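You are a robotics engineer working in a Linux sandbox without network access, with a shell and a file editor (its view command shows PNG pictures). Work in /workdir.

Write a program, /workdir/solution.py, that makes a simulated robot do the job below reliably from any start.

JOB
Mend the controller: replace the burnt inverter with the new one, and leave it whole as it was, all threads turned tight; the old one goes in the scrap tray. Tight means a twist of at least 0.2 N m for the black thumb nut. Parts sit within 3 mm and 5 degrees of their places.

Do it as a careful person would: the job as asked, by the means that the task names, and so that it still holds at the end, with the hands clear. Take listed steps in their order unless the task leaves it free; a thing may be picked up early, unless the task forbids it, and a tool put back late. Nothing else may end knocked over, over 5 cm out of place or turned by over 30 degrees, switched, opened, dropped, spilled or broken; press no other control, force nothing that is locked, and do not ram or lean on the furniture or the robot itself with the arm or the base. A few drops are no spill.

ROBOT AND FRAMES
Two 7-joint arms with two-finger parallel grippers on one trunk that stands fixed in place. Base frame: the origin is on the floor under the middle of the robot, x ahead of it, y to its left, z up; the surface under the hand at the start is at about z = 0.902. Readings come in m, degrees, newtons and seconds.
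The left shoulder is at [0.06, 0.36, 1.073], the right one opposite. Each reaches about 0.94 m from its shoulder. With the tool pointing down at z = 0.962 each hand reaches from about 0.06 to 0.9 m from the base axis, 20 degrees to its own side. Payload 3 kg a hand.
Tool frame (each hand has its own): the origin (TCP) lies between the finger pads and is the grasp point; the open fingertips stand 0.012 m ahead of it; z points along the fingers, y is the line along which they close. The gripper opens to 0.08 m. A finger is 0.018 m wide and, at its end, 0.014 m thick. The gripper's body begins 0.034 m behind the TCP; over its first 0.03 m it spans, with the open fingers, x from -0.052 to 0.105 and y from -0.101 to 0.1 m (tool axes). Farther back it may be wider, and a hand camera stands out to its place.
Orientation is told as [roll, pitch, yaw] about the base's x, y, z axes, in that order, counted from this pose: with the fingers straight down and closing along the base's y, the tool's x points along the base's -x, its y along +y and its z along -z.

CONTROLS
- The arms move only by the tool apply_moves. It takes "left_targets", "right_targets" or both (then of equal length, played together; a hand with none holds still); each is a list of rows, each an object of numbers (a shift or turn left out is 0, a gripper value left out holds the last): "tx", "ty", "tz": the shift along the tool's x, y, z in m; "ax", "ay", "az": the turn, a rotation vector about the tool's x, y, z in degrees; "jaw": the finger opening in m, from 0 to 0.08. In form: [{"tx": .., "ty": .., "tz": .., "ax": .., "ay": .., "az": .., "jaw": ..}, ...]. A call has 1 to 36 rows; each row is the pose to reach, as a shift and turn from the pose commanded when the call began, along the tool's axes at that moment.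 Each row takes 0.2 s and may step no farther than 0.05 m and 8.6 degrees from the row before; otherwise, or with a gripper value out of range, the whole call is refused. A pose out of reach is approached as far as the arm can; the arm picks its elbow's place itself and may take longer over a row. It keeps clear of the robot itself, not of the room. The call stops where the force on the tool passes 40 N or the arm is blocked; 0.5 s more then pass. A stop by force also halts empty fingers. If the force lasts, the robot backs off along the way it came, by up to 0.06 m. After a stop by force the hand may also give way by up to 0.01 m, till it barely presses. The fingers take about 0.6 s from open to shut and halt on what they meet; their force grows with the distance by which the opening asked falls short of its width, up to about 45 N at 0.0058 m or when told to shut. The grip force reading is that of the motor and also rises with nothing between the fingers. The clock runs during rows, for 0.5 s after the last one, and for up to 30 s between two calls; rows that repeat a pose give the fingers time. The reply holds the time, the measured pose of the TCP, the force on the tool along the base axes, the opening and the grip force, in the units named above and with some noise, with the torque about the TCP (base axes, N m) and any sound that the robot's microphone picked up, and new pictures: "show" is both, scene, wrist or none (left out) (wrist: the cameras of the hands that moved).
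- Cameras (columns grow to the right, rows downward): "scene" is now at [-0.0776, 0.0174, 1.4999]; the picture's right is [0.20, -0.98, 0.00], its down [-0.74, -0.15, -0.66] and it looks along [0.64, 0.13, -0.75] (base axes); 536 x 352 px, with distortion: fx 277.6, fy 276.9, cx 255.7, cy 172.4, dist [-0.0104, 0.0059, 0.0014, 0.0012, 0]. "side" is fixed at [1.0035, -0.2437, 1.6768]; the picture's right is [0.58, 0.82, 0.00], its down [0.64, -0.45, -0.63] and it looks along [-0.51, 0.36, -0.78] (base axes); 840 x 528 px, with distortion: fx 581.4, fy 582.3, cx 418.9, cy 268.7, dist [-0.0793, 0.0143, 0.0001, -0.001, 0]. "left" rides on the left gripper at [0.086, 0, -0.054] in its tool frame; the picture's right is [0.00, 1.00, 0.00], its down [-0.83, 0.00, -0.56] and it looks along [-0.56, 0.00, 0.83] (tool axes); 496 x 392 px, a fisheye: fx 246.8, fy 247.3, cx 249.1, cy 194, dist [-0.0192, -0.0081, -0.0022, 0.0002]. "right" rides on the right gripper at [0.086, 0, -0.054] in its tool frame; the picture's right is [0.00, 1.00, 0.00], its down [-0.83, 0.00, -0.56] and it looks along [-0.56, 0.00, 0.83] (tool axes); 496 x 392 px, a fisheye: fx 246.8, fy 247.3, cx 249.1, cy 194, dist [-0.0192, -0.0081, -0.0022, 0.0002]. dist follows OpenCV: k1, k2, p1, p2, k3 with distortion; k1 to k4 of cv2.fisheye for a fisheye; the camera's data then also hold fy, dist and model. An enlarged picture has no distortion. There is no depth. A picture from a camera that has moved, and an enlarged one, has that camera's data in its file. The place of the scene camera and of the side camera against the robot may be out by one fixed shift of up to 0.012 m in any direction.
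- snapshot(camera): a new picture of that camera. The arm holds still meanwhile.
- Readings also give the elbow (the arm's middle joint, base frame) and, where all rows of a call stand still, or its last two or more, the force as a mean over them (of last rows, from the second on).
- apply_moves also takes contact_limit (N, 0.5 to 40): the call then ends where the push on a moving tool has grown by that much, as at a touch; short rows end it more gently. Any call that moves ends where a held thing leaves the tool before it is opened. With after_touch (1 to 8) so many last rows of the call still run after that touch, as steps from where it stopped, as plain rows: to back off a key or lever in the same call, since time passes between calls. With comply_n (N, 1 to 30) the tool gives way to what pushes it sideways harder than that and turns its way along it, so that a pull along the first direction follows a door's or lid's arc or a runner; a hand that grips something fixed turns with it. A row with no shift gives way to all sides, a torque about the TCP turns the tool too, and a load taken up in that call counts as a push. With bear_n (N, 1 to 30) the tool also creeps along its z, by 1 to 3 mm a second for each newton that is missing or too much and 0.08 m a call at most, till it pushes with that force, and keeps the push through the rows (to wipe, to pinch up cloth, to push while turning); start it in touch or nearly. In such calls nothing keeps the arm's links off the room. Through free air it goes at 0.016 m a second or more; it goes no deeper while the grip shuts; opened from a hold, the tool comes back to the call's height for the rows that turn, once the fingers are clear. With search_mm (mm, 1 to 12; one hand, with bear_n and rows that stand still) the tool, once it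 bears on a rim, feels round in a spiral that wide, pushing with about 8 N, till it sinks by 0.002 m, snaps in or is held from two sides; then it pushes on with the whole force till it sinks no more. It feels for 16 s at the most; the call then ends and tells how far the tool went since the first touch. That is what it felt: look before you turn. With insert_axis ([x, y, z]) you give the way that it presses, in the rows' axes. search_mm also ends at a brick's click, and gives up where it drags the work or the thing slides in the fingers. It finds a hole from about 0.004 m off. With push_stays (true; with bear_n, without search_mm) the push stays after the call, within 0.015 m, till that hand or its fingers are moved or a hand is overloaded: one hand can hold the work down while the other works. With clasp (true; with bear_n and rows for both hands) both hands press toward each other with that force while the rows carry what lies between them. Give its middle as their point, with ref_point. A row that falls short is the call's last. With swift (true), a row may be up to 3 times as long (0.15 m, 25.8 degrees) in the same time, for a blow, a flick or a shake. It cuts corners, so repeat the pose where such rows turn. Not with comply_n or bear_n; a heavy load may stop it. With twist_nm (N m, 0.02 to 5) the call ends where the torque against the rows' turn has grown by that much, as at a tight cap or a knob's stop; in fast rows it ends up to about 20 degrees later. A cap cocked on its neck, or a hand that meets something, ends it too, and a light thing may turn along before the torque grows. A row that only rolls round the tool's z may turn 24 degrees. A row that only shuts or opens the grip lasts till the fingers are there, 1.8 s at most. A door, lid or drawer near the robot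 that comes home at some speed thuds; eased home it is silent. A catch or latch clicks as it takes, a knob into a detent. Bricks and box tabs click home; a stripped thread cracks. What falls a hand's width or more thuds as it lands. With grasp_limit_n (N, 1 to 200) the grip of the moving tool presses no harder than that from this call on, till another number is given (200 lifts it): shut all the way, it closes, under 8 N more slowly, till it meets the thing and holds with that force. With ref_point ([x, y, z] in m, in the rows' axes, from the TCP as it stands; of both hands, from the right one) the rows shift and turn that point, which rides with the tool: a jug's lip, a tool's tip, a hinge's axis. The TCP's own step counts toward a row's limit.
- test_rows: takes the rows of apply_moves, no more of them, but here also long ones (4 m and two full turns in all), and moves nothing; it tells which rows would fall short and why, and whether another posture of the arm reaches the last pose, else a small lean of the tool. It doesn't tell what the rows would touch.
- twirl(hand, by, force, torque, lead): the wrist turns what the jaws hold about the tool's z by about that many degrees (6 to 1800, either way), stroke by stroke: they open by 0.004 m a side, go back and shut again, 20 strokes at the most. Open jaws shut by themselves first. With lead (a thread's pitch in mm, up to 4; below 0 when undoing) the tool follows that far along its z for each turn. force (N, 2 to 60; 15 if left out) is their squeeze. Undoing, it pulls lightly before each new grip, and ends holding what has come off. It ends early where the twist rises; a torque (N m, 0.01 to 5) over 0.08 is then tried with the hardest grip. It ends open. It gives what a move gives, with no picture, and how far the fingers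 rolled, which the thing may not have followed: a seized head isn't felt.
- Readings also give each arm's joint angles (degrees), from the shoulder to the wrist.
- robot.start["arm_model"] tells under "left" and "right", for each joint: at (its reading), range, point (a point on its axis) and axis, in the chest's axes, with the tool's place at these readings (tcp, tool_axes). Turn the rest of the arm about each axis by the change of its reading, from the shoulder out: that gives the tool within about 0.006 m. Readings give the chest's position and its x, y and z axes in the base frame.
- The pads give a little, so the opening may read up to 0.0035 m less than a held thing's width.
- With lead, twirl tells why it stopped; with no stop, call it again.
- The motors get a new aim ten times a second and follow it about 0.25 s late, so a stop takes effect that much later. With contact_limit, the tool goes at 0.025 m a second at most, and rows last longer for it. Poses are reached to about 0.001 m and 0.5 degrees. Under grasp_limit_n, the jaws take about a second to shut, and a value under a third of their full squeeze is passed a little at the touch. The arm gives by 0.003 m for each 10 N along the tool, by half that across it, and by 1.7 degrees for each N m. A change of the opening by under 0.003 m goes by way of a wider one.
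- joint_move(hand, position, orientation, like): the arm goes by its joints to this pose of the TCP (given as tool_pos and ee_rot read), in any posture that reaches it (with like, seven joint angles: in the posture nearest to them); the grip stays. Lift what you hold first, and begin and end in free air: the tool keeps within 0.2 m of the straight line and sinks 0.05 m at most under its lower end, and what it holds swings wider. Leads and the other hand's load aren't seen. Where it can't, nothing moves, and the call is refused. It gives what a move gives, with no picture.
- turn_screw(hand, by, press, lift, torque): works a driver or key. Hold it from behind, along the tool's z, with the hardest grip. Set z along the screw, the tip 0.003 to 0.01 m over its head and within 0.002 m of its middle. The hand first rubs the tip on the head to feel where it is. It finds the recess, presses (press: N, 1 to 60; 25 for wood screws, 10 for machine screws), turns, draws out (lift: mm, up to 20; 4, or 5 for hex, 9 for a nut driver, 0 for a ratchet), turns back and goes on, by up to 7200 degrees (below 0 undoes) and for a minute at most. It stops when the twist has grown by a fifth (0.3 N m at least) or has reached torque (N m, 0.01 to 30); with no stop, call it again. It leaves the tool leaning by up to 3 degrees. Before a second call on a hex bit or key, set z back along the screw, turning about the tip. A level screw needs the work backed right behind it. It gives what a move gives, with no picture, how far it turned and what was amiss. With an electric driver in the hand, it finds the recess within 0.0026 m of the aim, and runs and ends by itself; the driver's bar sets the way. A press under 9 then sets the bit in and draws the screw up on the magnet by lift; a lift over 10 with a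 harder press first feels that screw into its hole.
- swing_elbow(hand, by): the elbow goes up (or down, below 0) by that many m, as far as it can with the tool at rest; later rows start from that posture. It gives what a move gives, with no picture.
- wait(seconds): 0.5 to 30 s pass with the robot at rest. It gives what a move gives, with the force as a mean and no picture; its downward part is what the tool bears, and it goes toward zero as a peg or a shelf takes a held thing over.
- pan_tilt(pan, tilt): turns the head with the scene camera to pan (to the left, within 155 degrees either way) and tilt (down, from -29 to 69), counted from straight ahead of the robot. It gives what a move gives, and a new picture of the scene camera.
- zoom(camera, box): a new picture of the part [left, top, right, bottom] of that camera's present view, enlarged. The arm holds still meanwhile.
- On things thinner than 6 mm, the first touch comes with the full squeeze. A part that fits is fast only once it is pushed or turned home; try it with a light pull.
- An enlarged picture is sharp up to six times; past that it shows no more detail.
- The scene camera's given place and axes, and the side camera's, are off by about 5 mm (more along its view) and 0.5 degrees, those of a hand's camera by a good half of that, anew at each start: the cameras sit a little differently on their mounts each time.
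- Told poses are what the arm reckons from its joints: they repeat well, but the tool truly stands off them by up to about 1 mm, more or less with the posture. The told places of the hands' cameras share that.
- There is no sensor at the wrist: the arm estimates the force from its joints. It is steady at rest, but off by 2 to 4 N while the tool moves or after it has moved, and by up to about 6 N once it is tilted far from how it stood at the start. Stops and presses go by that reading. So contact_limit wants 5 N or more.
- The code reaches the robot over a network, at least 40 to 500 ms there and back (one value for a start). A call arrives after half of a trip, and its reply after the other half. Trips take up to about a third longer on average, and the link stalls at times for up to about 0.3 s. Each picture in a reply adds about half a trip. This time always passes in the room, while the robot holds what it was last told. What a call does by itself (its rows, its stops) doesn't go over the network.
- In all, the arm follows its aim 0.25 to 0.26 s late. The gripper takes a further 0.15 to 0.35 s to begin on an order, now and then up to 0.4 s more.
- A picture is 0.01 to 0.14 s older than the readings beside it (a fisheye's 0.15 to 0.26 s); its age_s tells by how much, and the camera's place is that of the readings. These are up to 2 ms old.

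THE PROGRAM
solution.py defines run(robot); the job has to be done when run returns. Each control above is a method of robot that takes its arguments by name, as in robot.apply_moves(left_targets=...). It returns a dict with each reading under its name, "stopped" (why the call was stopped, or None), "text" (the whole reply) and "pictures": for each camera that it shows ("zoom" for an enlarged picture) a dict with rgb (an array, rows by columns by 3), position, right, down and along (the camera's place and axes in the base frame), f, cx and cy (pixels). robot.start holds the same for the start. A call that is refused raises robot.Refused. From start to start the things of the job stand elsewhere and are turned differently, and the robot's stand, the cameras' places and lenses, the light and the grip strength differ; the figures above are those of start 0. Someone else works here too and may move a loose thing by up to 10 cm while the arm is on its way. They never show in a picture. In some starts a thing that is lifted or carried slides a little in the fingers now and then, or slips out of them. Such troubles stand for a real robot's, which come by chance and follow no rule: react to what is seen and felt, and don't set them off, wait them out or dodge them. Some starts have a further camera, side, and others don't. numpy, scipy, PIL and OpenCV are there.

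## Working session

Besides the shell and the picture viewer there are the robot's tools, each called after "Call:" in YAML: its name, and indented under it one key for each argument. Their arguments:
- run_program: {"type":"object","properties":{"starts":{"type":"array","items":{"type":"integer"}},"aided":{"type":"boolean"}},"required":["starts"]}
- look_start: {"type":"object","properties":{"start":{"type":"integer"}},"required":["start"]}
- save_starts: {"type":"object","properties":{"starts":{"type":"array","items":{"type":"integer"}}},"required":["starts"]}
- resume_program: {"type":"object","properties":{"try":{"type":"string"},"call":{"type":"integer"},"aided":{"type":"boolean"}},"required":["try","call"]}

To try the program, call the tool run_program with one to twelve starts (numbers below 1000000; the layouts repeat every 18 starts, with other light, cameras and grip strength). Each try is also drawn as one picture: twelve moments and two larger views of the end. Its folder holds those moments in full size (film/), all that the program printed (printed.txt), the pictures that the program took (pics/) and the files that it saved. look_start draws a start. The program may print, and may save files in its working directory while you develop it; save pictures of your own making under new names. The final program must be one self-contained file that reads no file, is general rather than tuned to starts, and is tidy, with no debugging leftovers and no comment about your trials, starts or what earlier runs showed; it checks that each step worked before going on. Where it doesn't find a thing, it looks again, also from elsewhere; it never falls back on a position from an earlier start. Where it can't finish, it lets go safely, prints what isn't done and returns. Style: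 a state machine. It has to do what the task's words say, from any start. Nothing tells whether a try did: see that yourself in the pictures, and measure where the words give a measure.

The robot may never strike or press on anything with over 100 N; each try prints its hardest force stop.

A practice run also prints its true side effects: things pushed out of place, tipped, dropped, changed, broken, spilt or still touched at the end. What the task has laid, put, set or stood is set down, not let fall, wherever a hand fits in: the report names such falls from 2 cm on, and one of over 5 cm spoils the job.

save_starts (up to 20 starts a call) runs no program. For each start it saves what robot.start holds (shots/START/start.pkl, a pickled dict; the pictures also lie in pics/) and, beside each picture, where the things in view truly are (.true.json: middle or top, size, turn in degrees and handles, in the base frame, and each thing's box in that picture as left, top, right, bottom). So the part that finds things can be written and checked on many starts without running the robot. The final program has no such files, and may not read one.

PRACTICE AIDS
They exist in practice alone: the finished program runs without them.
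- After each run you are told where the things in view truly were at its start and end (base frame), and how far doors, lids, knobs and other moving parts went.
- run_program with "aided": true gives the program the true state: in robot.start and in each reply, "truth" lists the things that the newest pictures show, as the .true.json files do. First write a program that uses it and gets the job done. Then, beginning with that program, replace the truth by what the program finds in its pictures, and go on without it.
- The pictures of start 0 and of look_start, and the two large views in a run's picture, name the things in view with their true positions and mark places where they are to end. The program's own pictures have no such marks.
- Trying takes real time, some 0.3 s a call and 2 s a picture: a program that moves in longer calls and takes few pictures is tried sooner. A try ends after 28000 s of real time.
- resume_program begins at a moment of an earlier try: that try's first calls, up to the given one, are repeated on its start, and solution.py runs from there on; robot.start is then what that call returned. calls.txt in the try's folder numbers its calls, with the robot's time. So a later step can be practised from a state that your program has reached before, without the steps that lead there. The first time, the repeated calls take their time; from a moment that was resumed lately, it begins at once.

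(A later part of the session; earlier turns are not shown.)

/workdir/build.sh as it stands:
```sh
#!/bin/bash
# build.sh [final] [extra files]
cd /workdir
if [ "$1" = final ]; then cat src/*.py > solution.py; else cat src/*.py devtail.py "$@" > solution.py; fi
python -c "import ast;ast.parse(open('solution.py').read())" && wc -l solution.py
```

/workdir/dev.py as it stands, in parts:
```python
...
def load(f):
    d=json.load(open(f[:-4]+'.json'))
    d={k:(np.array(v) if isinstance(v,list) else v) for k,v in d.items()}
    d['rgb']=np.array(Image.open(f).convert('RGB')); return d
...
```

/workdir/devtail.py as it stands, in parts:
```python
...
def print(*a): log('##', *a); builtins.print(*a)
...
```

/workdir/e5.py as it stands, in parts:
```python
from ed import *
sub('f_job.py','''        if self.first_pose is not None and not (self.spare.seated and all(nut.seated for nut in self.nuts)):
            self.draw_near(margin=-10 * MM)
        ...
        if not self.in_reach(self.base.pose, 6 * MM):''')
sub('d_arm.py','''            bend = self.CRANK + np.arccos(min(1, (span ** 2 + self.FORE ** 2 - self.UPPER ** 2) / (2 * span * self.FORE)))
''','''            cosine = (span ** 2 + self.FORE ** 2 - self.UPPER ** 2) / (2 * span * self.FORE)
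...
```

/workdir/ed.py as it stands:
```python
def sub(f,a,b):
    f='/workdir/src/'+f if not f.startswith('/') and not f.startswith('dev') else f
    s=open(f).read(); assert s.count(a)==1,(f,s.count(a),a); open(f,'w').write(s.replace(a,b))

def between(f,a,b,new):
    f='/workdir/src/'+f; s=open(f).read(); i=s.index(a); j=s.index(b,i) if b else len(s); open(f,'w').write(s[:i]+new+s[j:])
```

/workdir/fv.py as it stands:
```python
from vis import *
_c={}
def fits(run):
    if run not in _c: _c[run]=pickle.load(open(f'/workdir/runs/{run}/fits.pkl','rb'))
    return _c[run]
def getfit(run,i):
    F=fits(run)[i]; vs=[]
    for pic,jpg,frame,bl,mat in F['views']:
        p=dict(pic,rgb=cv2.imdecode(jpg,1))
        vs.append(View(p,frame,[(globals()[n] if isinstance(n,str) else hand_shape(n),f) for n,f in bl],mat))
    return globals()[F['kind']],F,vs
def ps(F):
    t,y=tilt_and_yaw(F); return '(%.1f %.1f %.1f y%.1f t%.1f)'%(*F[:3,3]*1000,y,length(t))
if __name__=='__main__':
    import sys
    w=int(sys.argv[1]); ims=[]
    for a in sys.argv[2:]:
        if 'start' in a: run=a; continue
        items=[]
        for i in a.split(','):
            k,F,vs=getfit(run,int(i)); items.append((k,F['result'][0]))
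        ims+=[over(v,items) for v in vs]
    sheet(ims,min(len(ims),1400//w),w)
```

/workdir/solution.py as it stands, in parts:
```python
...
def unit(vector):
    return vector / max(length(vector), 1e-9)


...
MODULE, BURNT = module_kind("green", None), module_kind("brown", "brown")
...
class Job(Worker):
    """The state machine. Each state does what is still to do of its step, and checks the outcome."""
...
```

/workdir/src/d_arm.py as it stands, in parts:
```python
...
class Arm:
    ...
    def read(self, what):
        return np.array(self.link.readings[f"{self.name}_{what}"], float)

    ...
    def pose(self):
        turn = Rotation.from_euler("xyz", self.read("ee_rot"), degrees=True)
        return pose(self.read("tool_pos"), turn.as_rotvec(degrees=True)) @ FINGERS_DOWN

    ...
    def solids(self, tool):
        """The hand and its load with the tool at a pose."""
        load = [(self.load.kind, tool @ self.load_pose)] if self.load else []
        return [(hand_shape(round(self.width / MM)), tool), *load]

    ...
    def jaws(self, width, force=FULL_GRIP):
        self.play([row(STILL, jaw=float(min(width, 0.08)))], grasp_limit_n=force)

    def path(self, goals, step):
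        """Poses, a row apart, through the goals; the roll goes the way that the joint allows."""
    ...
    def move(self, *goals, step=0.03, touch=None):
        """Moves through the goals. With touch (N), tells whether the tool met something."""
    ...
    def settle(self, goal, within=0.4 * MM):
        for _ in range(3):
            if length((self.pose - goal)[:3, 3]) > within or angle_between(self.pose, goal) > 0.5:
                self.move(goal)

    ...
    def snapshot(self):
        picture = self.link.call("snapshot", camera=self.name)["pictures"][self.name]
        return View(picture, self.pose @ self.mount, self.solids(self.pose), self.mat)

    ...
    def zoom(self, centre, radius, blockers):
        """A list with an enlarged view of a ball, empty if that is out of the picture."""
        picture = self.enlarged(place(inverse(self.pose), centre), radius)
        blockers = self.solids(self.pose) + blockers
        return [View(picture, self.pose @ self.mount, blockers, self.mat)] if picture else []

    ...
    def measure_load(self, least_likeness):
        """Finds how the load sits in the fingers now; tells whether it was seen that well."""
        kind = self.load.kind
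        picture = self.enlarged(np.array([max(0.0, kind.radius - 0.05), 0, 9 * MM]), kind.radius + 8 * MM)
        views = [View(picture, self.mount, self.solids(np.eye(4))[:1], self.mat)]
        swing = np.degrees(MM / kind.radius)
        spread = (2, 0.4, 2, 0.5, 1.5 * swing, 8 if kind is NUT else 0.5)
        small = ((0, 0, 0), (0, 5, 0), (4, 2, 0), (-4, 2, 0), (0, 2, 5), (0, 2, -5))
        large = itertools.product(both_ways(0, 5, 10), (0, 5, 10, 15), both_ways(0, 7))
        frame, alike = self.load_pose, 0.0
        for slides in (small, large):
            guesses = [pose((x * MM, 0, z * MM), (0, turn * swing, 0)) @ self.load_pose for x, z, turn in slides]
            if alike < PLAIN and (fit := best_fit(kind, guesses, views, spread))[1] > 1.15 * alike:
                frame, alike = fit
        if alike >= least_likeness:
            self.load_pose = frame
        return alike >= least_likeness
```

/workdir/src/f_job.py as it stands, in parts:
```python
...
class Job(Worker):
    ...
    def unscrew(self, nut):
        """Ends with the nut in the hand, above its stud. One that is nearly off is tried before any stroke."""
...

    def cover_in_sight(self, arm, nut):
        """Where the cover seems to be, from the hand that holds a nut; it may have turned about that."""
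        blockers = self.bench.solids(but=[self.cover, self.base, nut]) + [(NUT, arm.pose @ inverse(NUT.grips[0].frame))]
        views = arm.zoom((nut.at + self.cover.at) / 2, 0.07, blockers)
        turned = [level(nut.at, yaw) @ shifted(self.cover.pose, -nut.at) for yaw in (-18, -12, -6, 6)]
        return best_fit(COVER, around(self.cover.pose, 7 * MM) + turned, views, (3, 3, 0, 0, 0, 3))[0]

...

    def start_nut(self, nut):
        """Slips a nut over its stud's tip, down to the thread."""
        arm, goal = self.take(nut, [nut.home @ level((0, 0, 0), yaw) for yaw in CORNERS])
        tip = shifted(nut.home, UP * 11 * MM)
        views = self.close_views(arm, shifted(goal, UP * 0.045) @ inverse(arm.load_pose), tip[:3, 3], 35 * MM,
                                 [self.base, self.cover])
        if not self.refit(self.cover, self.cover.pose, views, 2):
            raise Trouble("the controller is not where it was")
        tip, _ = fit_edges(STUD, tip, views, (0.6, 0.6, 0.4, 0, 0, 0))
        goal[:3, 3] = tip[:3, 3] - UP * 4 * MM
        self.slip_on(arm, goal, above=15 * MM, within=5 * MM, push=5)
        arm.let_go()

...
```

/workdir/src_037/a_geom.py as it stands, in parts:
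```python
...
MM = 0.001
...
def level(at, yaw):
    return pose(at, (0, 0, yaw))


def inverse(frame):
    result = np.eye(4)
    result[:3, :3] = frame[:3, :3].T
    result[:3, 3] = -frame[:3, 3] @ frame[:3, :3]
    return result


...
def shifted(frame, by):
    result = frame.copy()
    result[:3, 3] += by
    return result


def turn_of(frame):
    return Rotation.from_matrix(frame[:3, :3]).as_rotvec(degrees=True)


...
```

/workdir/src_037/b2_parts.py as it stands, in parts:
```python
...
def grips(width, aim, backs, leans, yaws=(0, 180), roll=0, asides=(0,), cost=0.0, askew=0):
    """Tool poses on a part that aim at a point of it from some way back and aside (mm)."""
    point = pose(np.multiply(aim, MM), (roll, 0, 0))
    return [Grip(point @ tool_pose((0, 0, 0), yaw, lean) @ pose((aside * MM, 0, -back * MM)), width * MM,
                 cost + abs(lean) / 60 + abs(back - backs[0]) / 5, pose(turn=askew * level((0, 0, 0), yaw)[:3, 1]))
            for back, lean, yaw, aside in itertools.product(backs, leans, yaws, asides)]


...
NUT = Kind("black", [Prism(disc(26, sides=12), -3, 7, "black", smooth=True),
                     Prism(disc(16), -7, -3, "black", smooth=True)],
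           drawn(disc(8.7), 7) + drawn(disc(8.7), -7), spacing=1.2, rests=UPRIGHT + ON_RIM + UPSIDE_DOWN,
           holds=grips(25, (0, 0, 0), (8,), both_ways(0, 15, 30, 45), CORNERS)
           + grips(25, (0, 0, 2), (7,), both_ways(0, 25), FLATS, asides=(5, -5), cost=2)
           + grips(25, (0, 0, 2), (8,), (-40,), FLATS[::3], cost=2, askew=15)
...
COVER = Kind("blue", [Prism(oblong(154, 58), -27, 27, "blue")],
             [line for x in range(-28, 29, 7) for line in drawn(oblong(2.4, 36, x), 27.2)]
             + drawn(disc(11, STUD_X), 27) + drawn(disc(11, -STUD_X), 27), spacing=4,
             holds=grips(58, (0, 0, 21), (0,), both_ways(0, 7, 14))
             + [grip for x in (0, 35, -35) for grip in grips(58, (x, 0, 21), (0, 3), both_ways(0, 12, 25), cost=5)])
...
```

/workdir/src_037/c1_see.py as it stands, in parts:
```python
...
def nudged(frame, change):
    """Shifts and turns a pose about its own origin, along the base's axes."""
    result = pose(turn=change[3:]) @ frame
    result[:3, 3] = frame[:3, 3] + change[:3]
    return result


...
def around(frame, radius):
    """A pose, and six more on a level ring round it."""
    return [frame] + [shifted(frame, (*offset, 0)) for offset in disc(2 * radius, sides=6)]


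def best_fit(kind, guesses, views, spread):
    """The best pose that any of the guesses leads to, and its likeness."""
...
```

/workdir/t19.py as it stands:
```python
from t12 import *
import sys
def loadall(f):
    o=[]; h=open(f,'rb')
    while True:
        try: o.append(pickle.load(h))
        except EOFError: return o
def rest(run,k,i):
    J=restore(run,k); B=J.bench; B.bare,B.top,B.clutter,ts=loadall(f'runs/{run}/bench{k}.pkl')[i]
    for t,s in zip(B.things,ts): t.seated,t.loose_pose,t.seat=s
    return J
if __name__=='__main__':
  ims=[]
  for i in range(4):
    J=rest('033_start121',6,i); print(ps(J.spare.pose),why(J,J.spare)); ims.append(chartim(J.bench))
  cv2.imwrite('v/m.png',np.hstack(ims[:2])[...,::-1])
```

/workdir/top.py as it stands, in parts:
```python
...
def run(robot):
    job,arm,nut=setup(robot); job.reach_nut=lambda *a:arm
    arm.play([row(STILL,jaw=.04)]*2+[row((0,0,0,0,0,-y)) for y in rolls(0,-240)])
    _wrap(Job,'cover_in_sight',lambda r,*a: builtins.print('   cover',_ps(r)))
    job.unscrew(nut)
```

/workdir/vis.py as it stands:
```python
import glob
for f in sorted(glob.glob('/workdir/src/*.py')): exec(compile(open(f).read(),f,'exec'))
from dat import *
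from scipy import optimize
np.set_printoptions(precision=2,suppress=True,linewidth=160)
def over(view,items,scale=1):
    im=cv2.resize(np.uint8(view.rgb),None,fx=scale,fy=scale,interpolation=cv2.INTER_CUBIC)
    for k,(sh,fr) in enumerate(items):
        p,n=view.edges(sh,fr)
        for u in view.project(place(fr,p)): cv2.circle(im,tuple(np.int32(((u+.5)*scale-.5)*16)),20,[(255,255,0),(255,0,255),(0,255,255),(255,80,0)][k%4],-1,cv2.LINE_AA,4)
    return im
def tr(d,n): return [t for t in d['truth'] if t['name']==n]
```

```bash
cd /workdir && python - <<'EOF'
from ed import *
between('f_job.py','    def cover_in_sight(self, arm, nut):','    def start_nut(','''    def cover_in_sight(self, arm, nut, spread=(3, 3, 0, 0, 0, 3)):
        """Where the cover seems to be, from the hand that holds a nut; it may have turned about that."""
        blockers = self.bench.solids(but=[self.cover, self.base, nut]) + [(NUT, arm.pose @ inverse(NUT.grips[0].frame))]
        views = arm.zoom((nut.at + self.cover.at) / 2, 0.07, blockers)
        turned = [level(nut.at, yaw) @ shifted(self.cover.pose, -nut.at) for yaw in (-18, -12, -6, 6)]
        return best_fit(COVER, around(self.cover.pose, 7 * MM) + turned, views, spread)[0]

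    def comes_free(self, arm, nut):
        """Lifts a nut a little while turning it on; if it is held back or the cover follows, lowers it again."""
        def seat_height():
            return (self.cover_in_sight(arm, nut, (3, 3, 4, 2, 2, 3)) @ inverse(self.cover.seat) @ nut.seat)[2, 3]

        arm.jaws(0)
        start, before = arm.pose, seat_height()
        arm.move(nudged(start, (0, 0, 8 * MM, 0, 0, 15)), step=MM, touch=8)
        if arm.pose[2, 3] > start[2, 3] + 5 * MM and seat_height() < before + 2.5 * MM:
            return True
        arm.move(start, step=2 * MM)
        arm.settle(start)
        return False

''')
s=open('top.py').read().replace("    job.unscrew(nut)","    with contextlib.suppress(Trouble): job.unscrew(nut)"); open('top.py','w').write(s)
EOF
./build.sh top.py
```

```text
1891 solution.py
```

Call:
resume_program:
  try: "037_start217"
  call: 60
  aided: true

```text
start 217: the program ran to its end; ended at 212 s after 46 calls; force stops 0; side effects: mc nut0 is still touched; picture: runs/042_start217/film.png
truly, at the start (base frame, m): motor controller base middle [0.672, 0.001, 0.95], turned -125.0 degrees; inverter middle [0.74, 0.14, 0.923], turned -100.0 degrees; blue controller cover middle [0.672, 0.001, 0.953], turned -125.0 degrees; black thumb nut middle [0.706, 0.05, 0.987], turned -125.0 degrees; black thumb nut middle [0.638, -0.048, 0.987], turned -125.0 degrees; scrap top [0.71, -0.215, 0.906], turned -90.0 degrees; spares holder middle [0.7, 0.19, 0.909], turned -90.0 degrees; scrap tray middle [0.71, -0.215, 0.919], turned -90.0 degrees; parts scale middle [0.698, -0.45, 0.911], turned -90.0 degrees; safety goggles middle [0.898, 0.15, 0.939], turned -70.0 degrees; parts scale tare button middle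 [0.612, -0.505, 0.921], slid to -0.0 (shut 0.0, open 0.002)
truly, at the end (base frame, m): motor controller base middle [0.672, 0.004, 0.95], turned -127.0 degrees; inverter middle [0.74, 0.14, 0.923], turned -100.0 degrees; blue controller cover middle [0.672, 0.004, 0.953], turned -127.0 degrees; black thumb nut middle [0.708, 0.054, 1.02], turned -41.0 degrees; black thumb nut middle [0.636, -0.044, 0.987], turned -127.0 degrees; scrap top [0.71, -0.215, 0.906], turned -90.0 degrees; spares holder middle [0.7, 0.19, 0.909], turned -90.0 degrees; safety goggles middle [0.898, 0.15, 0.939], turned -70.0 degrees; left rework bench drawer middle [0.696, -0.071, 0.778], slid to 0.0 (shut 0.0, open 0.415); scrap tray middle [0.71, -0.215, 0.919], turned -90.0 degrees; pliers middle [0.942, -0.105, 0.91], turned -60.0 degrees; parts scale tare button middle [0.612, -0.505, 0.921], slid to -0.0 (shut 0.0, open 0.002); parts scale middle [0.698, -0.45, 0.911], turned -90.0 degrees
truly, parts that move: parts scale tare button slides from 0 (shut) to 2 (open) mm: -0 at the start, -0 to -0 on the way, -0 at the end; left rework bench drawer slides from 0 (shut) to 415 (open) mm: 0 at the start, 0 to 0 on the way, 0 at the end
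, 0.002, 0.953] -125.0 0 | (706.8 50.2 1000.0 y175.5 t0.7) 0.0398 [ 1.6 -0.4  1.8]
1 0 [0.707, 0.051, 0.993] -147.0 0 | [0.673, 0.001, 0.953] -125.0 0 | (707.0 51.4 1000.2 y176.0 t0.6) 0.0248 [2.1 2.4 1.6]
   cover (674.0 2.0 954.9 y55.8 t0.6)
11 0 [0.707, 0.05, 0.999] -133.0 2 | [0.674, 0.002, 0.957] -125.0 2 | (706.9 50.5 1006.5 y-169.1 t0.8) 0.0248 [ 3.6  0.4 -2. ]
   cover (675.5 2.1 958.7 y55.1 t2.3)
6 0 [0.708, 0.053, 0.995] -148.0 1 | [0.675, 0.003, 0.954] -125.0 1 | (708.0 53.4 1002.3 y176.0 t0.4) 0.0245 [5.6 1.7 0.6]
3 0 [0.708, 0.052, 0.995] -149.0 1 | [0.675, 0.003, 0.954] -124.0 1 | (708.1 52.6 1002.1 y176.1 t0.9) 0.0245 [6.  6.5 5.5]
3 0 [0.708, 0.053, 0.994] -149.0 1 | [0.674, 0.003, 0.954] -124.0 0 | (707.7 53.3 1001.5 y175.8 t0.5) 0.0245 [6.3 8.2 6.4]
3 0 [0.708, 0.051, 0.994] -150.0 0 | [0.674, 0.002, 0.953] -124.0 0 | (707.8 51.7 1001.2 y176.0 t0.6) 0.0245 [ 7.3 11.   5.3]
11 0 [0.705, 0.048, 0.994] 78.0 0 | [0.672, -0.002, 0.953] -124.0 0 | (706.5 50.8 1001.1 y56.1 t1.0) 0.0238 [6.5 7.5 4.6]
1 0 [0.705, 0.048, 0.994] 78.0 0 | [0.672, -0.002, 0.953] -124.0 0 | (706.2 49.9 1000.9 y56.1 t1.0) 0.0235 [6.5 5.9 3.9]
   cover (670.7 -2.7 955.5 y56.4 t0.3)
11 0 [0.703, 0.045, 0.997] 93.0 1 | [0.67, -0.004, 0.955] -124.0 1 | (704.3 46.7 1004.8 y71.0 t1.2) 0.0235 [ 3.4  3.6 -1.6]
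5 0 [0.704, 0.047, 0.994] 78.0 0 | [0.671, -0.003, 0.953] -124.0 0 | (705.4 49.3 1000.9 y56.1 t0.3) 0.0235 [ 0.  -1.5  0.7]
3 0 [0.704, 0.047, 0.994] 78.0 0 | [0.671, -0.003, 0.953] -124.0 0 | (705.6 49.2 1000.9 y56.1 t0.8) 0.0235 [-1.5 -0.2 -1. ]
3 0 [0.705, 0.047, 0.994] 78.0 0 | [0.671, -0.003, 0.953] -124.0 0 | (706.3 49.1 1001.1 y55.9 t1.1) 0.0235 [-2.7 -2.4 -0.1]
3 0 [0.705, 0.047, 0.994] 79.0 0 | [0.672, -0.003, 0.953] -124.0 0 | (706.5 49.3 1001.1 y56.3 t1.2) 0.0235 [ 0.  -5.  -0.9]
22 0 [0.708, 0.053, 0.995] -56.0 1 | [0.671, 0.004, 0.953] -127.0 0 | (706.0 50.1 1002.5 y56.9 t1.5) 0.0238 [-1.4 -2.4  3.8]
1 0 [0.708, 0.053, 0.995] -56.0 1 | [0.671, 0.004, 0.953] -127.0 0 | (706.1 50.1 1002.5 y56.7 t1.3) 0.0235 [-1.7 -1.8  3.3]
   cover (670.9 3.4 955.6 y53.5 t0.4)
11 0 [0.707, 0.053, 1.002] -41.0 1 | [0.672, 0.004, 0.953] -127.0 0 | (706.8 50.5 1009.8 y71.1 t1.2) 0.0235 [ 2.6 -3.4  0.6]
   cover (671.5 3.4 955.6 y53.4 t0.4)
1 0 [0.707, 0.053, 1.002] -41.0 1 | [0.672, 0.004, 0.953] -127.0 0 | (706.8 50.5 1010.1 y71.1 t1.2) 0.0235 [ 1.9 -3.2  0.8]
4 0 [0.708, 0.054, 1.02] -41.0 1 | [0.672, 0.004, 0.953] -127.0 0 | (706.9 51.8 1027.6 y71.2 t1.4) 0.0235 [2.  0.7 2.5]
```

```bash
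cd /workdir && python - <<'EOF'
from ed import *
sub('f_job.py','''        arm.move(start, step=2 * MM)
        arm.settle(start)
''','''        arm.move(start, step=2 * MM)
        arm.jaws(self.NUT_OPENING)
        arm.settle(start)
''')
import glob,os,cv2,numpy as np
rows=[]
for r,which in (('219',-1),('227',-1),('233',-1)):
    fs=sorted(glob.glob(f'runs/037_start{r}/pics/*.png')); n=[os.path.basename(f)[:-4] for f in fs]
    st=[i for i in range(20,len(n)) if 'zoom' not in n[i] and 'zoom' in n[i-1]]
    print(r,[n[i] for i in st]); i=st[which]
    print(n[i-6:i+22])
    ims=[cv2.putText(cv2.resize(cv2.imread(fs[k]),(300,300)),r+' '+n[k],(5,20),0,.6,(0,255,255),2) for k in (i-3,i-2,i-1)]+[cv2.resize(cv2.imread(fs[k]),(380,300)) for k in (i+2,i+3)]
    rows.append(np.hstack(ims))
cv2.imwrite('v/m.png',np.vstack(rows))
EOF
```

```text
219 ['346_left', '398_left']
['370_zoom', '372_zoom', '376_zoom', '378_zoom', '381_zoom', '383_zoom', '398_left', '400_right', '402_left', '404_right', '407_zoom', '409_zoom', '411_zoom', '413_zoom', '415_zoom', '417_zoom', '420_zoom', '423_zoom', '425_zoom', '427_zoom', '430_zoom', '432_zoom', '434_zoom', '436_zoom', '440_zoom', '451_zoom', '453_zoom', '455_zoom']
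227 ['106_left', '228_left', '548_left']
['497_zoom', '518_zoom', '526_zoom', '529_zoom', '532_zoom', '534_zoom', '548_left', '551_right', '553_left', '555_right', '559_zoom', '561_zoom', '563_zoom', '565_zoom', '567_zoom', '569_zoom', '571_zoom', '573_zoom', '576_zoom', '578_zoom', '580_zoom', '582_zoom', '585_zoom', '587_zoom', '598_zoom', '600_zoom', '602_zoom', '605_zoom']
233 ['318_left']
['278_zoom', '287_zoom', '290_zoom', '300_zoom', '307_zoom', '311_zoom', '318_left', '321_right', '323_left', '325_right', '328_zoom', '331_zoom', '334_zoom', '336_zoom', '338_zoom', '340_zoom', '343_zoom', '345_zoom', '348_zoom', '350_zoom', '354_zoom', '356_zoom', '358_zoom', '360_zoom', '363_zoom', '365_zoom', '368_zoom', '370_zoom']
```

View /workdir/v/m.png

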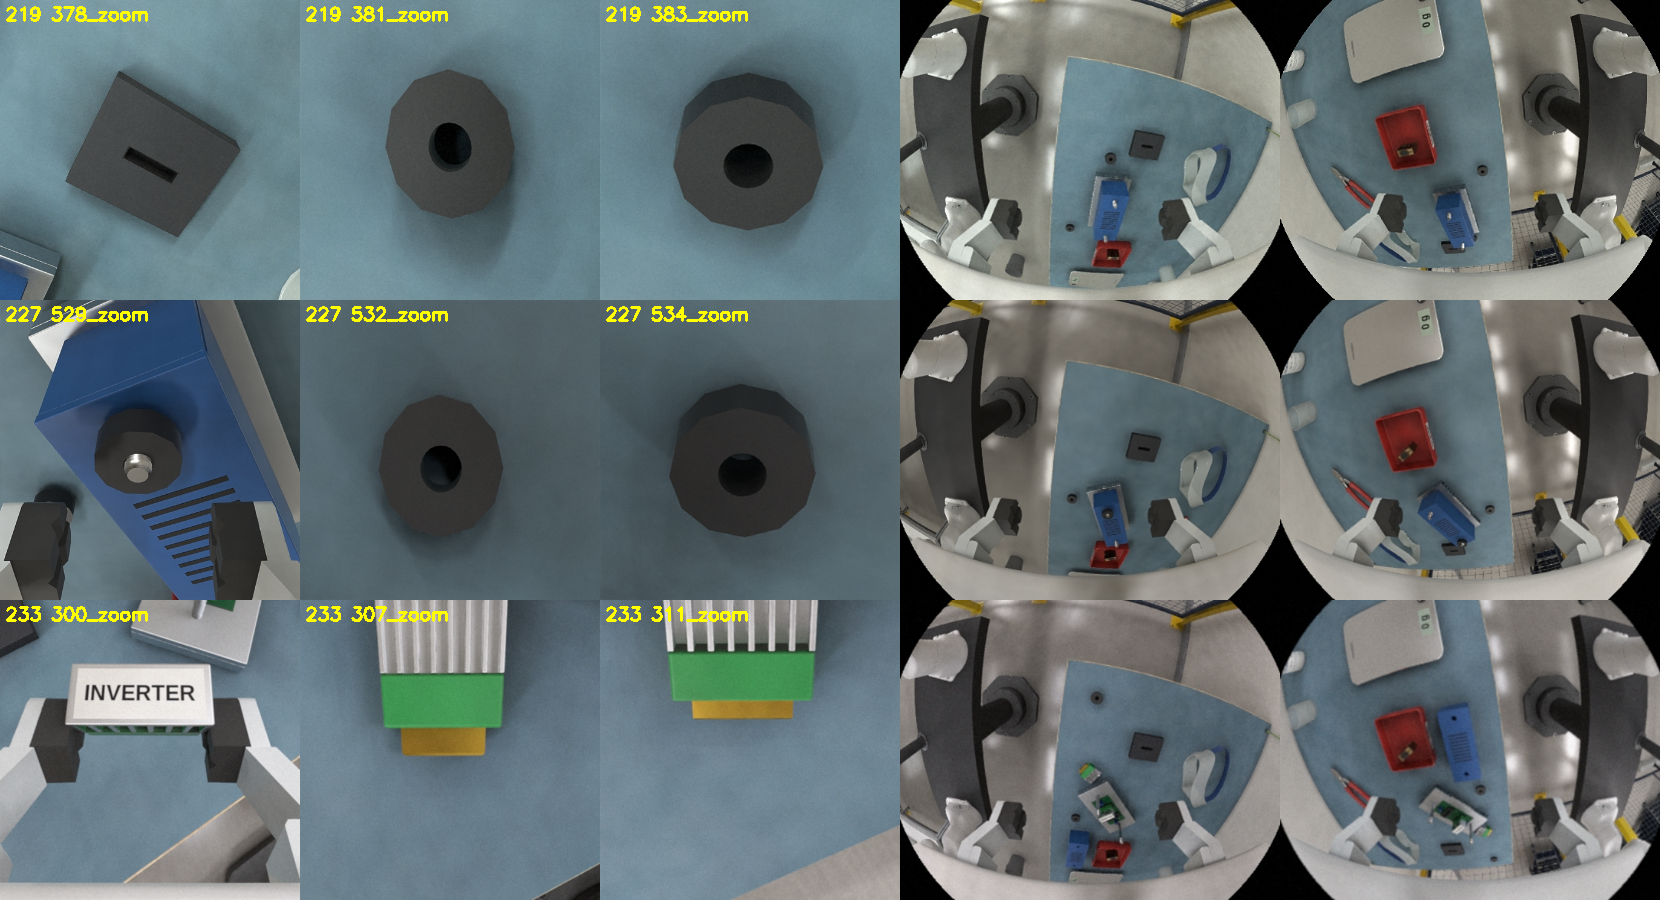

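```bash
cd /workdir && export OMP_NUM_THREADS=1 && ./build.sh && cat > t24.py <<'EOF'
from t19 import *
def spots(r,n):
    f=f'runs/037_start{r}/pics/{n}'; p=json.load(open(f+'.json')); p['rgb']=cv2.imread(f+'.png')[...,::-1]
    e,a=np.array(p['position']),np.array(p['along']); return ((e+a*(.909-e[2])/a[2])[:2]*1000).round()
for r,ns in (('219','383 434 436'),('227','534 585 587')): print(r,[spots(r,n+'_zoom') for n in ns.split()])
EOF
python t24.py; awk '$4=="snapshot"{print}' runs/037_start233/calls.txt | sed -n 5p; n=$(awk '$4=="snapshot"{print $1}' runs/037_start233/calls.txt | sed -n 5p); sed -n "$((n-24)),${n}p" runs/037_start233/calls.txt | tr '\n' ';'
```

```text
1872 solution.py
219 [array([598., 183.]), array([683.,  41.]), array([642., 114.])]
227 [array([594., -47.]), array([666.,   7.]), array([585.,  11.])]
275 757.8 s snapshot
251 699.6 s apply_moves;252 700.9 s apply_moves;253 702.2 s apply_moves;254 703.5 s apply_moves;255 705.4 s apply_moves;256 708.5 s apply_moves;257 714.4 s apply_moves;258 714.6 s zoom;259 720.5 s apply_moves;260 723.5 s apply_moves;261 724.9 s apply_moves;262 726.2 s apply_moves;263 729.6 s apply_moves;264 732.8 s apply_moves;265 733.0 s zoom;266 734.9 s swing_elbow;267 736.6 s apply_moves;268 736.8 s zoom;269 745.2 s apply_moves;270 746.3 s apply_moves;271 748.0 s apply_moves;272 752.6 s apply_moves;273 753.9 s apply_moves;274 757.6 s apply_moves;275 757.8 s snapshot;
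```

```bash
cd /workdir && cat > top.py <<'EOF'
def run(robot):
    A='left'
    def show(tag,w):
        r=robot.snapshot(camera=A)
        t=[t for t in r['truth'] if t['name']=='inverter']; t=min(t,key=lambda t:t['centre'][0])
        builtins.print(tag,t['centre'],t['yaw'],t['tilt'],w[A+'_tool_pos'],w[A+'_ee_rot'],w[A+'_width'],w[A+'_wrist_force'])
    show('touch',robot.start); w=robot.start[A+'_width']
    show('ajar',robot.apply_moves(left_targets=[dict(jaw=w+.0033)],grasp_limit_n=200))
    show('open',robot.apply_moves(left_targets=[dict(jaw=w+.013)],grasp_limit_n=200))
    show('back',robot.apply_moves(left_targets=[dict(tz=-.01),dict(tz=-.02)]))
EOF
./build.sh top.py
```

```text
1882 solution.py
```

Call:
resume_program:
  try: "037_start233"
  call: 260
  aided: true

```text
start 233: the program ran to its end; ended at 728 s after 7 calls; force stops 0; side effects: mc driver1 is still touched; picture: runs/043_start233/film.png
truly, at the start (base frame, m): motor controller base middle [0.652, 0.008, 0.95], turned -49.0 degrees; inverter middle [0.632, 0.197, 0.91], turned -46.0 degrees; blue controller cover middle [0.652, 0.008, 0.953], turned -49.0 degrees; black thumb nut middle [0.612, 0.053, 0.987], turned -49.0 degrees; black thumb nut middle [0.691, -0.037, 0.987], turned -49.0 degrees; scrap top [0.71, -0.215, 0.906], turned -90.0 degrees; spares holder middle [0.7, 0.19, 0.909], turned -90.0 degrees; safety goggles middle [0.898, 0.15, 0.939], turned -70.0 degrees; scrap tray middle [0.71, -0.215, 0.919], turned -90.0 degrees
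truly, at the end (base frame, m): motor controller base middle [0.652, 0.006, 0.95], turned -49.0 degrees; inverter middle [0.639, 0.021, 0.949], turned -49.0 degrees; inverter middle [0.56, 0.12, 0.923], turned 150.0 degrees; blue controller cover middle [0.59, -0.19, 0.929], turned -90.0 degrees; black thumb nut middle [0.569, 0.279, 0.909], turned 150.0 degrees; black thumb nut middle [0.57, -0.05, 0.909], turned 30.0 degrees; burnt inverter middle [0.709, -0.194, 0.927], turned -61.0 degrees; scrap top [0.71, -0.215, 0.906], turned -90.0 degrees; spares holder middle [0.7, 0.19, 0.909], turned -90.0 degrees; left rework bench drawer middle [0.696, -0.071, 0.778], slid to 0.0 (shut 0.0, open 0.415); safety goggles middle [0.898, 0.15, 0.939], turned -70.0 degrees; scrap tray middle [0.71, -0.215, 0.919], turned -90.0 degrees; pliers middle [0.942, -0.105, 0.91], turned -60.0 degrees
truly, parts that move: parts scale tare button slides from 0 (shut) to 2 (open) mm: -0 at the start, -0 to -0 on the way, -0 at the end; left rework bench drawer slides from 0 (shut) to 415 (open) mm: 0 at the start, 0 to 0 on the way, 0 at the end
touch [0.56, 0.12, 0.923] 150.0 3 [0.48, 0.3606, 1.2214] [0.1, -0.2, -45.3] 0.0538 [0.3, -0.3, -0.4]
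ajar [0.56, 0.12, 0.923] 150.0 3 [0.48, 0.3606, 1.2214] [0.1, -0.2, -45.3] 0.0567 [0.1, -0.4, -0.8]
open [0.56, 0.12, 0.923] 150.0 3 [0.48, 0.3606, 1.2214] [0.1, -0.2, -45.3] 0.0668 [0.2, -0.4, -1.0]
back [0.56, 0.12, 0.923] 150.0 3 [0.4798, 0.3607, 1.2418] [0.1, -0.2, -45.3] 0.0668 [-0.2, 0.1, -0.7]
```

```bash
cd /workdir && sed -i "s/A='left'/A='right'/; s/left_targets/right_targets/" top.py && ./build.sh top.py
```

```text
1882 solution.py
```

Call:
resume_program:
  try: "037_start233"
  call: 260
  aided: true

```text
start 233: the program ran to its end; ended at 729 s after 7 calls; force stops 0; side effects: none; picture: runs/044_start233/film.png
truly, at the start (base frame, m): motor controller base middle [0.652, 0.008, 0.95], turned -49.0 degrees; inverter middle [0.632, 0.197, 0.91], turned -46.0 degrees; blue controller cover middle [0.652, 0.008, 0.953], turned -49.0 degrees; black thumb nut middle [0.612, 0.053, 0.987], turned -49.0 degrees; black thumb nut middle [0.691, -0.037, 0.987], turned -49.0 degrees; scrap top [0.71, -0.215, 0.906], turned -90.0 degrees; spares holder middle [0.7, 0.19, 0.909], turned -90.0 degrees; safety goggles middle [0.898, 0.15, 0.939], turned -70.0 degrees; scrap tray middle [0.71, -0.215, 0.919], turned -90.0 degrees
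truly, at the end (base frame, m): motor controller base middle [0.652, 0.006, 0.95], turned -49.0 degrees; inverter middle [0.639, 0.021, 0.949], turned -49.0 degrees; inverter middle [0.584, 0.106, 0.91], turned 150.0 degrees; blue controller cover middle [0.59, -0.19, 0.929], turned -90.0 degrees; black thumb nut middle [0.569, 0.279, 0.909], turned 150.0 degrees; black thumb nut middle [0.57, -0.05, 0.909], turned 30.0 degrees; burnt inverter middle [0.709, -0.194, 0.927], turned -61.0 degrees; scrap top [0.71, -0.215, 0.906], turned -90.0 degrees; spares holder middle [0.7, 0.19, 0.909], turned -90.0 degrees; left rework bench drawer middle [0.696, -0.071, 0.778], slid to 0.0 (shut 0.0, open 0.415); safety goggles middle [0.898, 0.15, 0.939], turned -70.0 degrees; scrap tray middle [0.71, -0.215, 0.919], turned -90.0 degrees
truly, parts that move: left rework bench drawer slides from 0 (shut) to 415 (open) mm: 0 at the start, 0 to 0 on the way, 0 at the end
touch [0.56, 0.12, 0.923] 150.0 3 [0.5492, 0.1262, 0.931] [0.1, 63.2, 150.3] 0.0372 [0.1, 0.3, 0.9]
ajar [0.584, 0.106, 0.91] 150.0 90 [0.5492, 0.1261, 0.9311] [-0.8, 62.9, 149.5] 0.0401 [0.4, 0.3, 0.1]
open [0.584, 0.106, 0.91] 150.0 90 [0.5492, 0.1261, 0.9311] [-0.8, 62.9, 149.5] 0.0502 [0.4, 0.2, -0.1]
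back [0.584, 0.106, 0.91] 150.0 90 [0.5335, 0.1349, 0.9397] [-0.8, 62.9, 149.5] 0.0502 [-0.2, 0.1, 0.8]
```

```bash
cd /workdir && export OMP_NUM_THREADS=1 && ./build.sh && python fv.py 700 034_start128 111 && cat > t25.py <<'EOF'
from t19 import *
import os
def pitch(F,G): return turn_of(F@inverse(G))[1]
def one(run):
    o=[]
    for i,F in enumerate(fits(run)):
        if F['kind']=='MODULE' and F['result'][0][2,3]<.5 and len(F['guesses'])==6:
            k,F,vs=getfit(run,i); g=F['guesses'][0]; lean=np.degrees(np.arctan2(g[0,2],-g[2,2]))
            if abs(lean-round(lean))>1e-6: continue
            sp=list(F['spread']); sp[4]=.3; c,l=best_fit(k,F['guesses'][:4],vs,sp); r=F['result']
            o.append((round(lean),'%s#%d w%d: %+.1f %.2f/%.2f'%(run.replace('_start',':'),i,38 if abs(g[1,1])>.9 else 16,pitch(r[0],g),r[1],l)))
    return o
if __name__=='__main__':
    rs=[f.split('/')[1] for f in sorted(glob.glob('runs/0[23]*/fits.pkl')) if f[5:8]>='024']
    with Pool(2) as p: o=sorted(sum(p.map(one,rs),[]))
    for l,g in itertools.groupby(o,key=lambda x:x[0]): print(l,' | '.join(x[1] for x in g))
EOF
python t25.py
```

```text
1872 solution.py
-50 024:53#121 w38: -1.0 0.64/0.63 | 029:125#60 w38: -1.7 0.66/0.63
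-30 029:110#96 w16: +0.5 0.57/0.57 | 032:61#79 w38: +0.9 0.67/0.66 | 034:128#57 w16: +0.8 0.59/0.57 | 034:133#57 w38: +1.2 0.67/0.64
-20 024:36#46 w38: +0.8 0.55/0.54 | 029:108#81 w38: +0.4 0.59/0.57 | 032:56#104 w38: -1.9 0.58/0.53 | 034:141#58 w38: +0.7 0.59/0.57
0 024:39#49 w38: -0.1 0.61/0.61 | 024:40#49 w38: +1.3 0.63/0.59 | 024:42#49 w38: +0.7 0.59/0.59 | 024:48#49 w38: +0.0 0.62/0.62 | 024:48#50 w38: -1.9 0.59/0.57 | 024:53#128 w38: +1.5 0.64/0.61 | 029:109#61 w38: +0.9 0.65/0.64 | 029:110#101 w38: +0.7 0.66/0.65 | 029:120#55 w38: -0.0 0.62/0.61 | 029:124#58 w38: +1.0 0.64/0.63 | 029:125#68 w38: +1.0 0.70/0.67 | 032:55#63 w38: -1.0 0.63/0.62 | 032:57#52 w38: +1.0 0.62/0.61 | 032:59#94 w38: +1.0 0.69/0.66 | 032:67#116 w38: +0.9 0.65/0.64 | 032:68#88 w38: +0.7 0.69/0.68 | 033:112#69 w38: +0.9 0.61/0.60 | 033:121#93 w38: +0.2 0.67/0.66 | 033:122#54 w38: +0.9 0.64/0.62 | 033:138#82 w38: -0.3 0.58/0.58 | 034:127#188 w38: +1.0 0.66/0.64 | 034:128#116 w38: +1.1 0.62/0.61 | 034:130#54 w38: +0.2 0.64/0.64 | 034:131#59 w38: +0.8 0.64/0.64 | 034:134#57 w38: +0.9 0.62/0.63 | 034:139#57 w38: +0.9 0.63/0.63 | 034:140#58 w38: -1.3 0.64/0.62
10 024:45#50 w38: +2.1 0.61/0.56 | 032:63#78 w38: -1.8 0.58/0.56 | 033:117#68 w38: -2.5 0.59/0.55 | 034:136#71 w38: +0.1 0.59/0.60
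20 024:42#45 w38: +0.4 0.58/0.58 | 033:114#53 w38: +0.6 0.56/0.56
30 029:124#53 w16: +0.8 0.56/0.53
45 024:48#45 w16: -5.6 0.66/0.63 | 029:109#56 w16: -2.7 0.57/0.56 | 029:120#50 w16: -4.0 0.66/0.62 | 032:55#58 w16: -4.7 0.61/0.58 | 033:138#77 w16: -3.5 0.67/0.60 | 034:127#183 w16: -3.2 0.62/0.63
60 024:53#124 w38: -2.8 0.49/0.46 | 029:125#63 w38: -0.9 0.71/0.72 | 034:128#111 w38: -3.6 0.66/0.65
```

View /workdir/v/m.png

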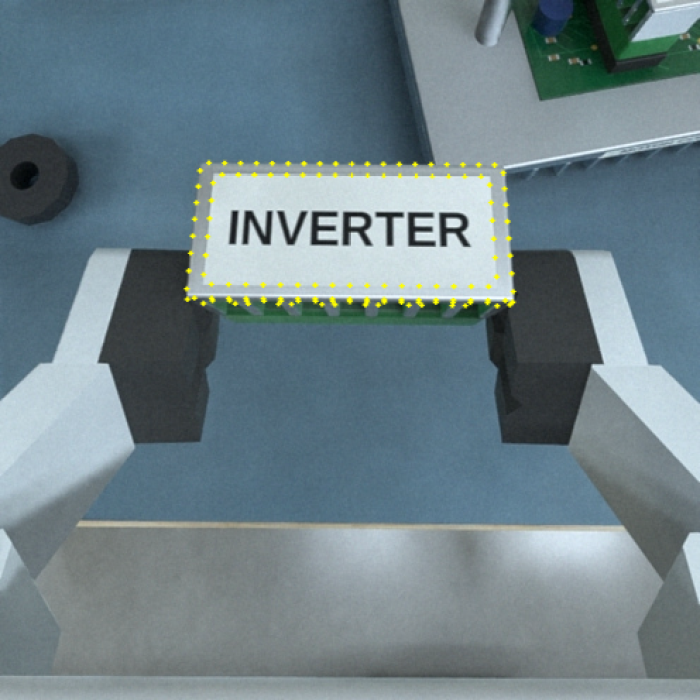

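```bash
cd /workdir && python - <<'EOF'
from ed import *
sub('d_arm.py','''        swing = np.degrees(MM / kind.radius)
        spread = (2, 0.4, 2, 0.5, 1.5 * swing, 8 if kind is NUT else 0.5)
        small = ((0, 0, 0), (0, 5, 0), (4, 2, 0), (-4, 2, 0), (0, 2, 5), (0, 2, -5))
''','''        swing, sight = np.degrees(MM / kind.radius), unit((self.load_pose - self.mount)[:3, 3])
        end_on = abs(sight @ self.load_pose[:3, 2]) > 0.96       # seen so, a small swing cannot be measured
        spread = (2, 0.4, 2, 0.5, 0.3 if end_on else 1.5 * swing, 8 if kind is NUT else 0.5)
        small = [(0, 0, 0), (0, 5, 0), (4, 2, 0), (-4, 2, 0)] + ([] if end_on else [(0, 2, 5), (0, 2, -5)])
''')
EOF
./build.sh final; awk 'length>120' solution.py; rm -rf src_045; cp -r src src_045; python - <<'EOF'
import sys; sys.path.insert(0,'/workdir')
from solution import *
import pickle
class R: start=pickle.load(open('shots/0/start.pkl','rb'))
M=Job(R).arms[0].mount
for n,k in (('module',MODULE),('nut',NUT),('cover',COVER)):
    print(n,sorted({(round(g.width*1000),round(np.degrees(np.arctan2(L[0,2],-L[2,2])))) for g in k.grips if abs(unit(((L:=inverse(g.frame))-M)[:3,3])@L[:3,2])>.96}))
EOF
```

```text
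1803 solution.py
module [(16, -135), (16, -120), (16, 45), (16, 60), (38, -135), (38, -130), (38, -120), (38, 40), (38, 50), (38, 60), (38, 70)]
nut [(25, 45)]
cover [(58, 25)]
```

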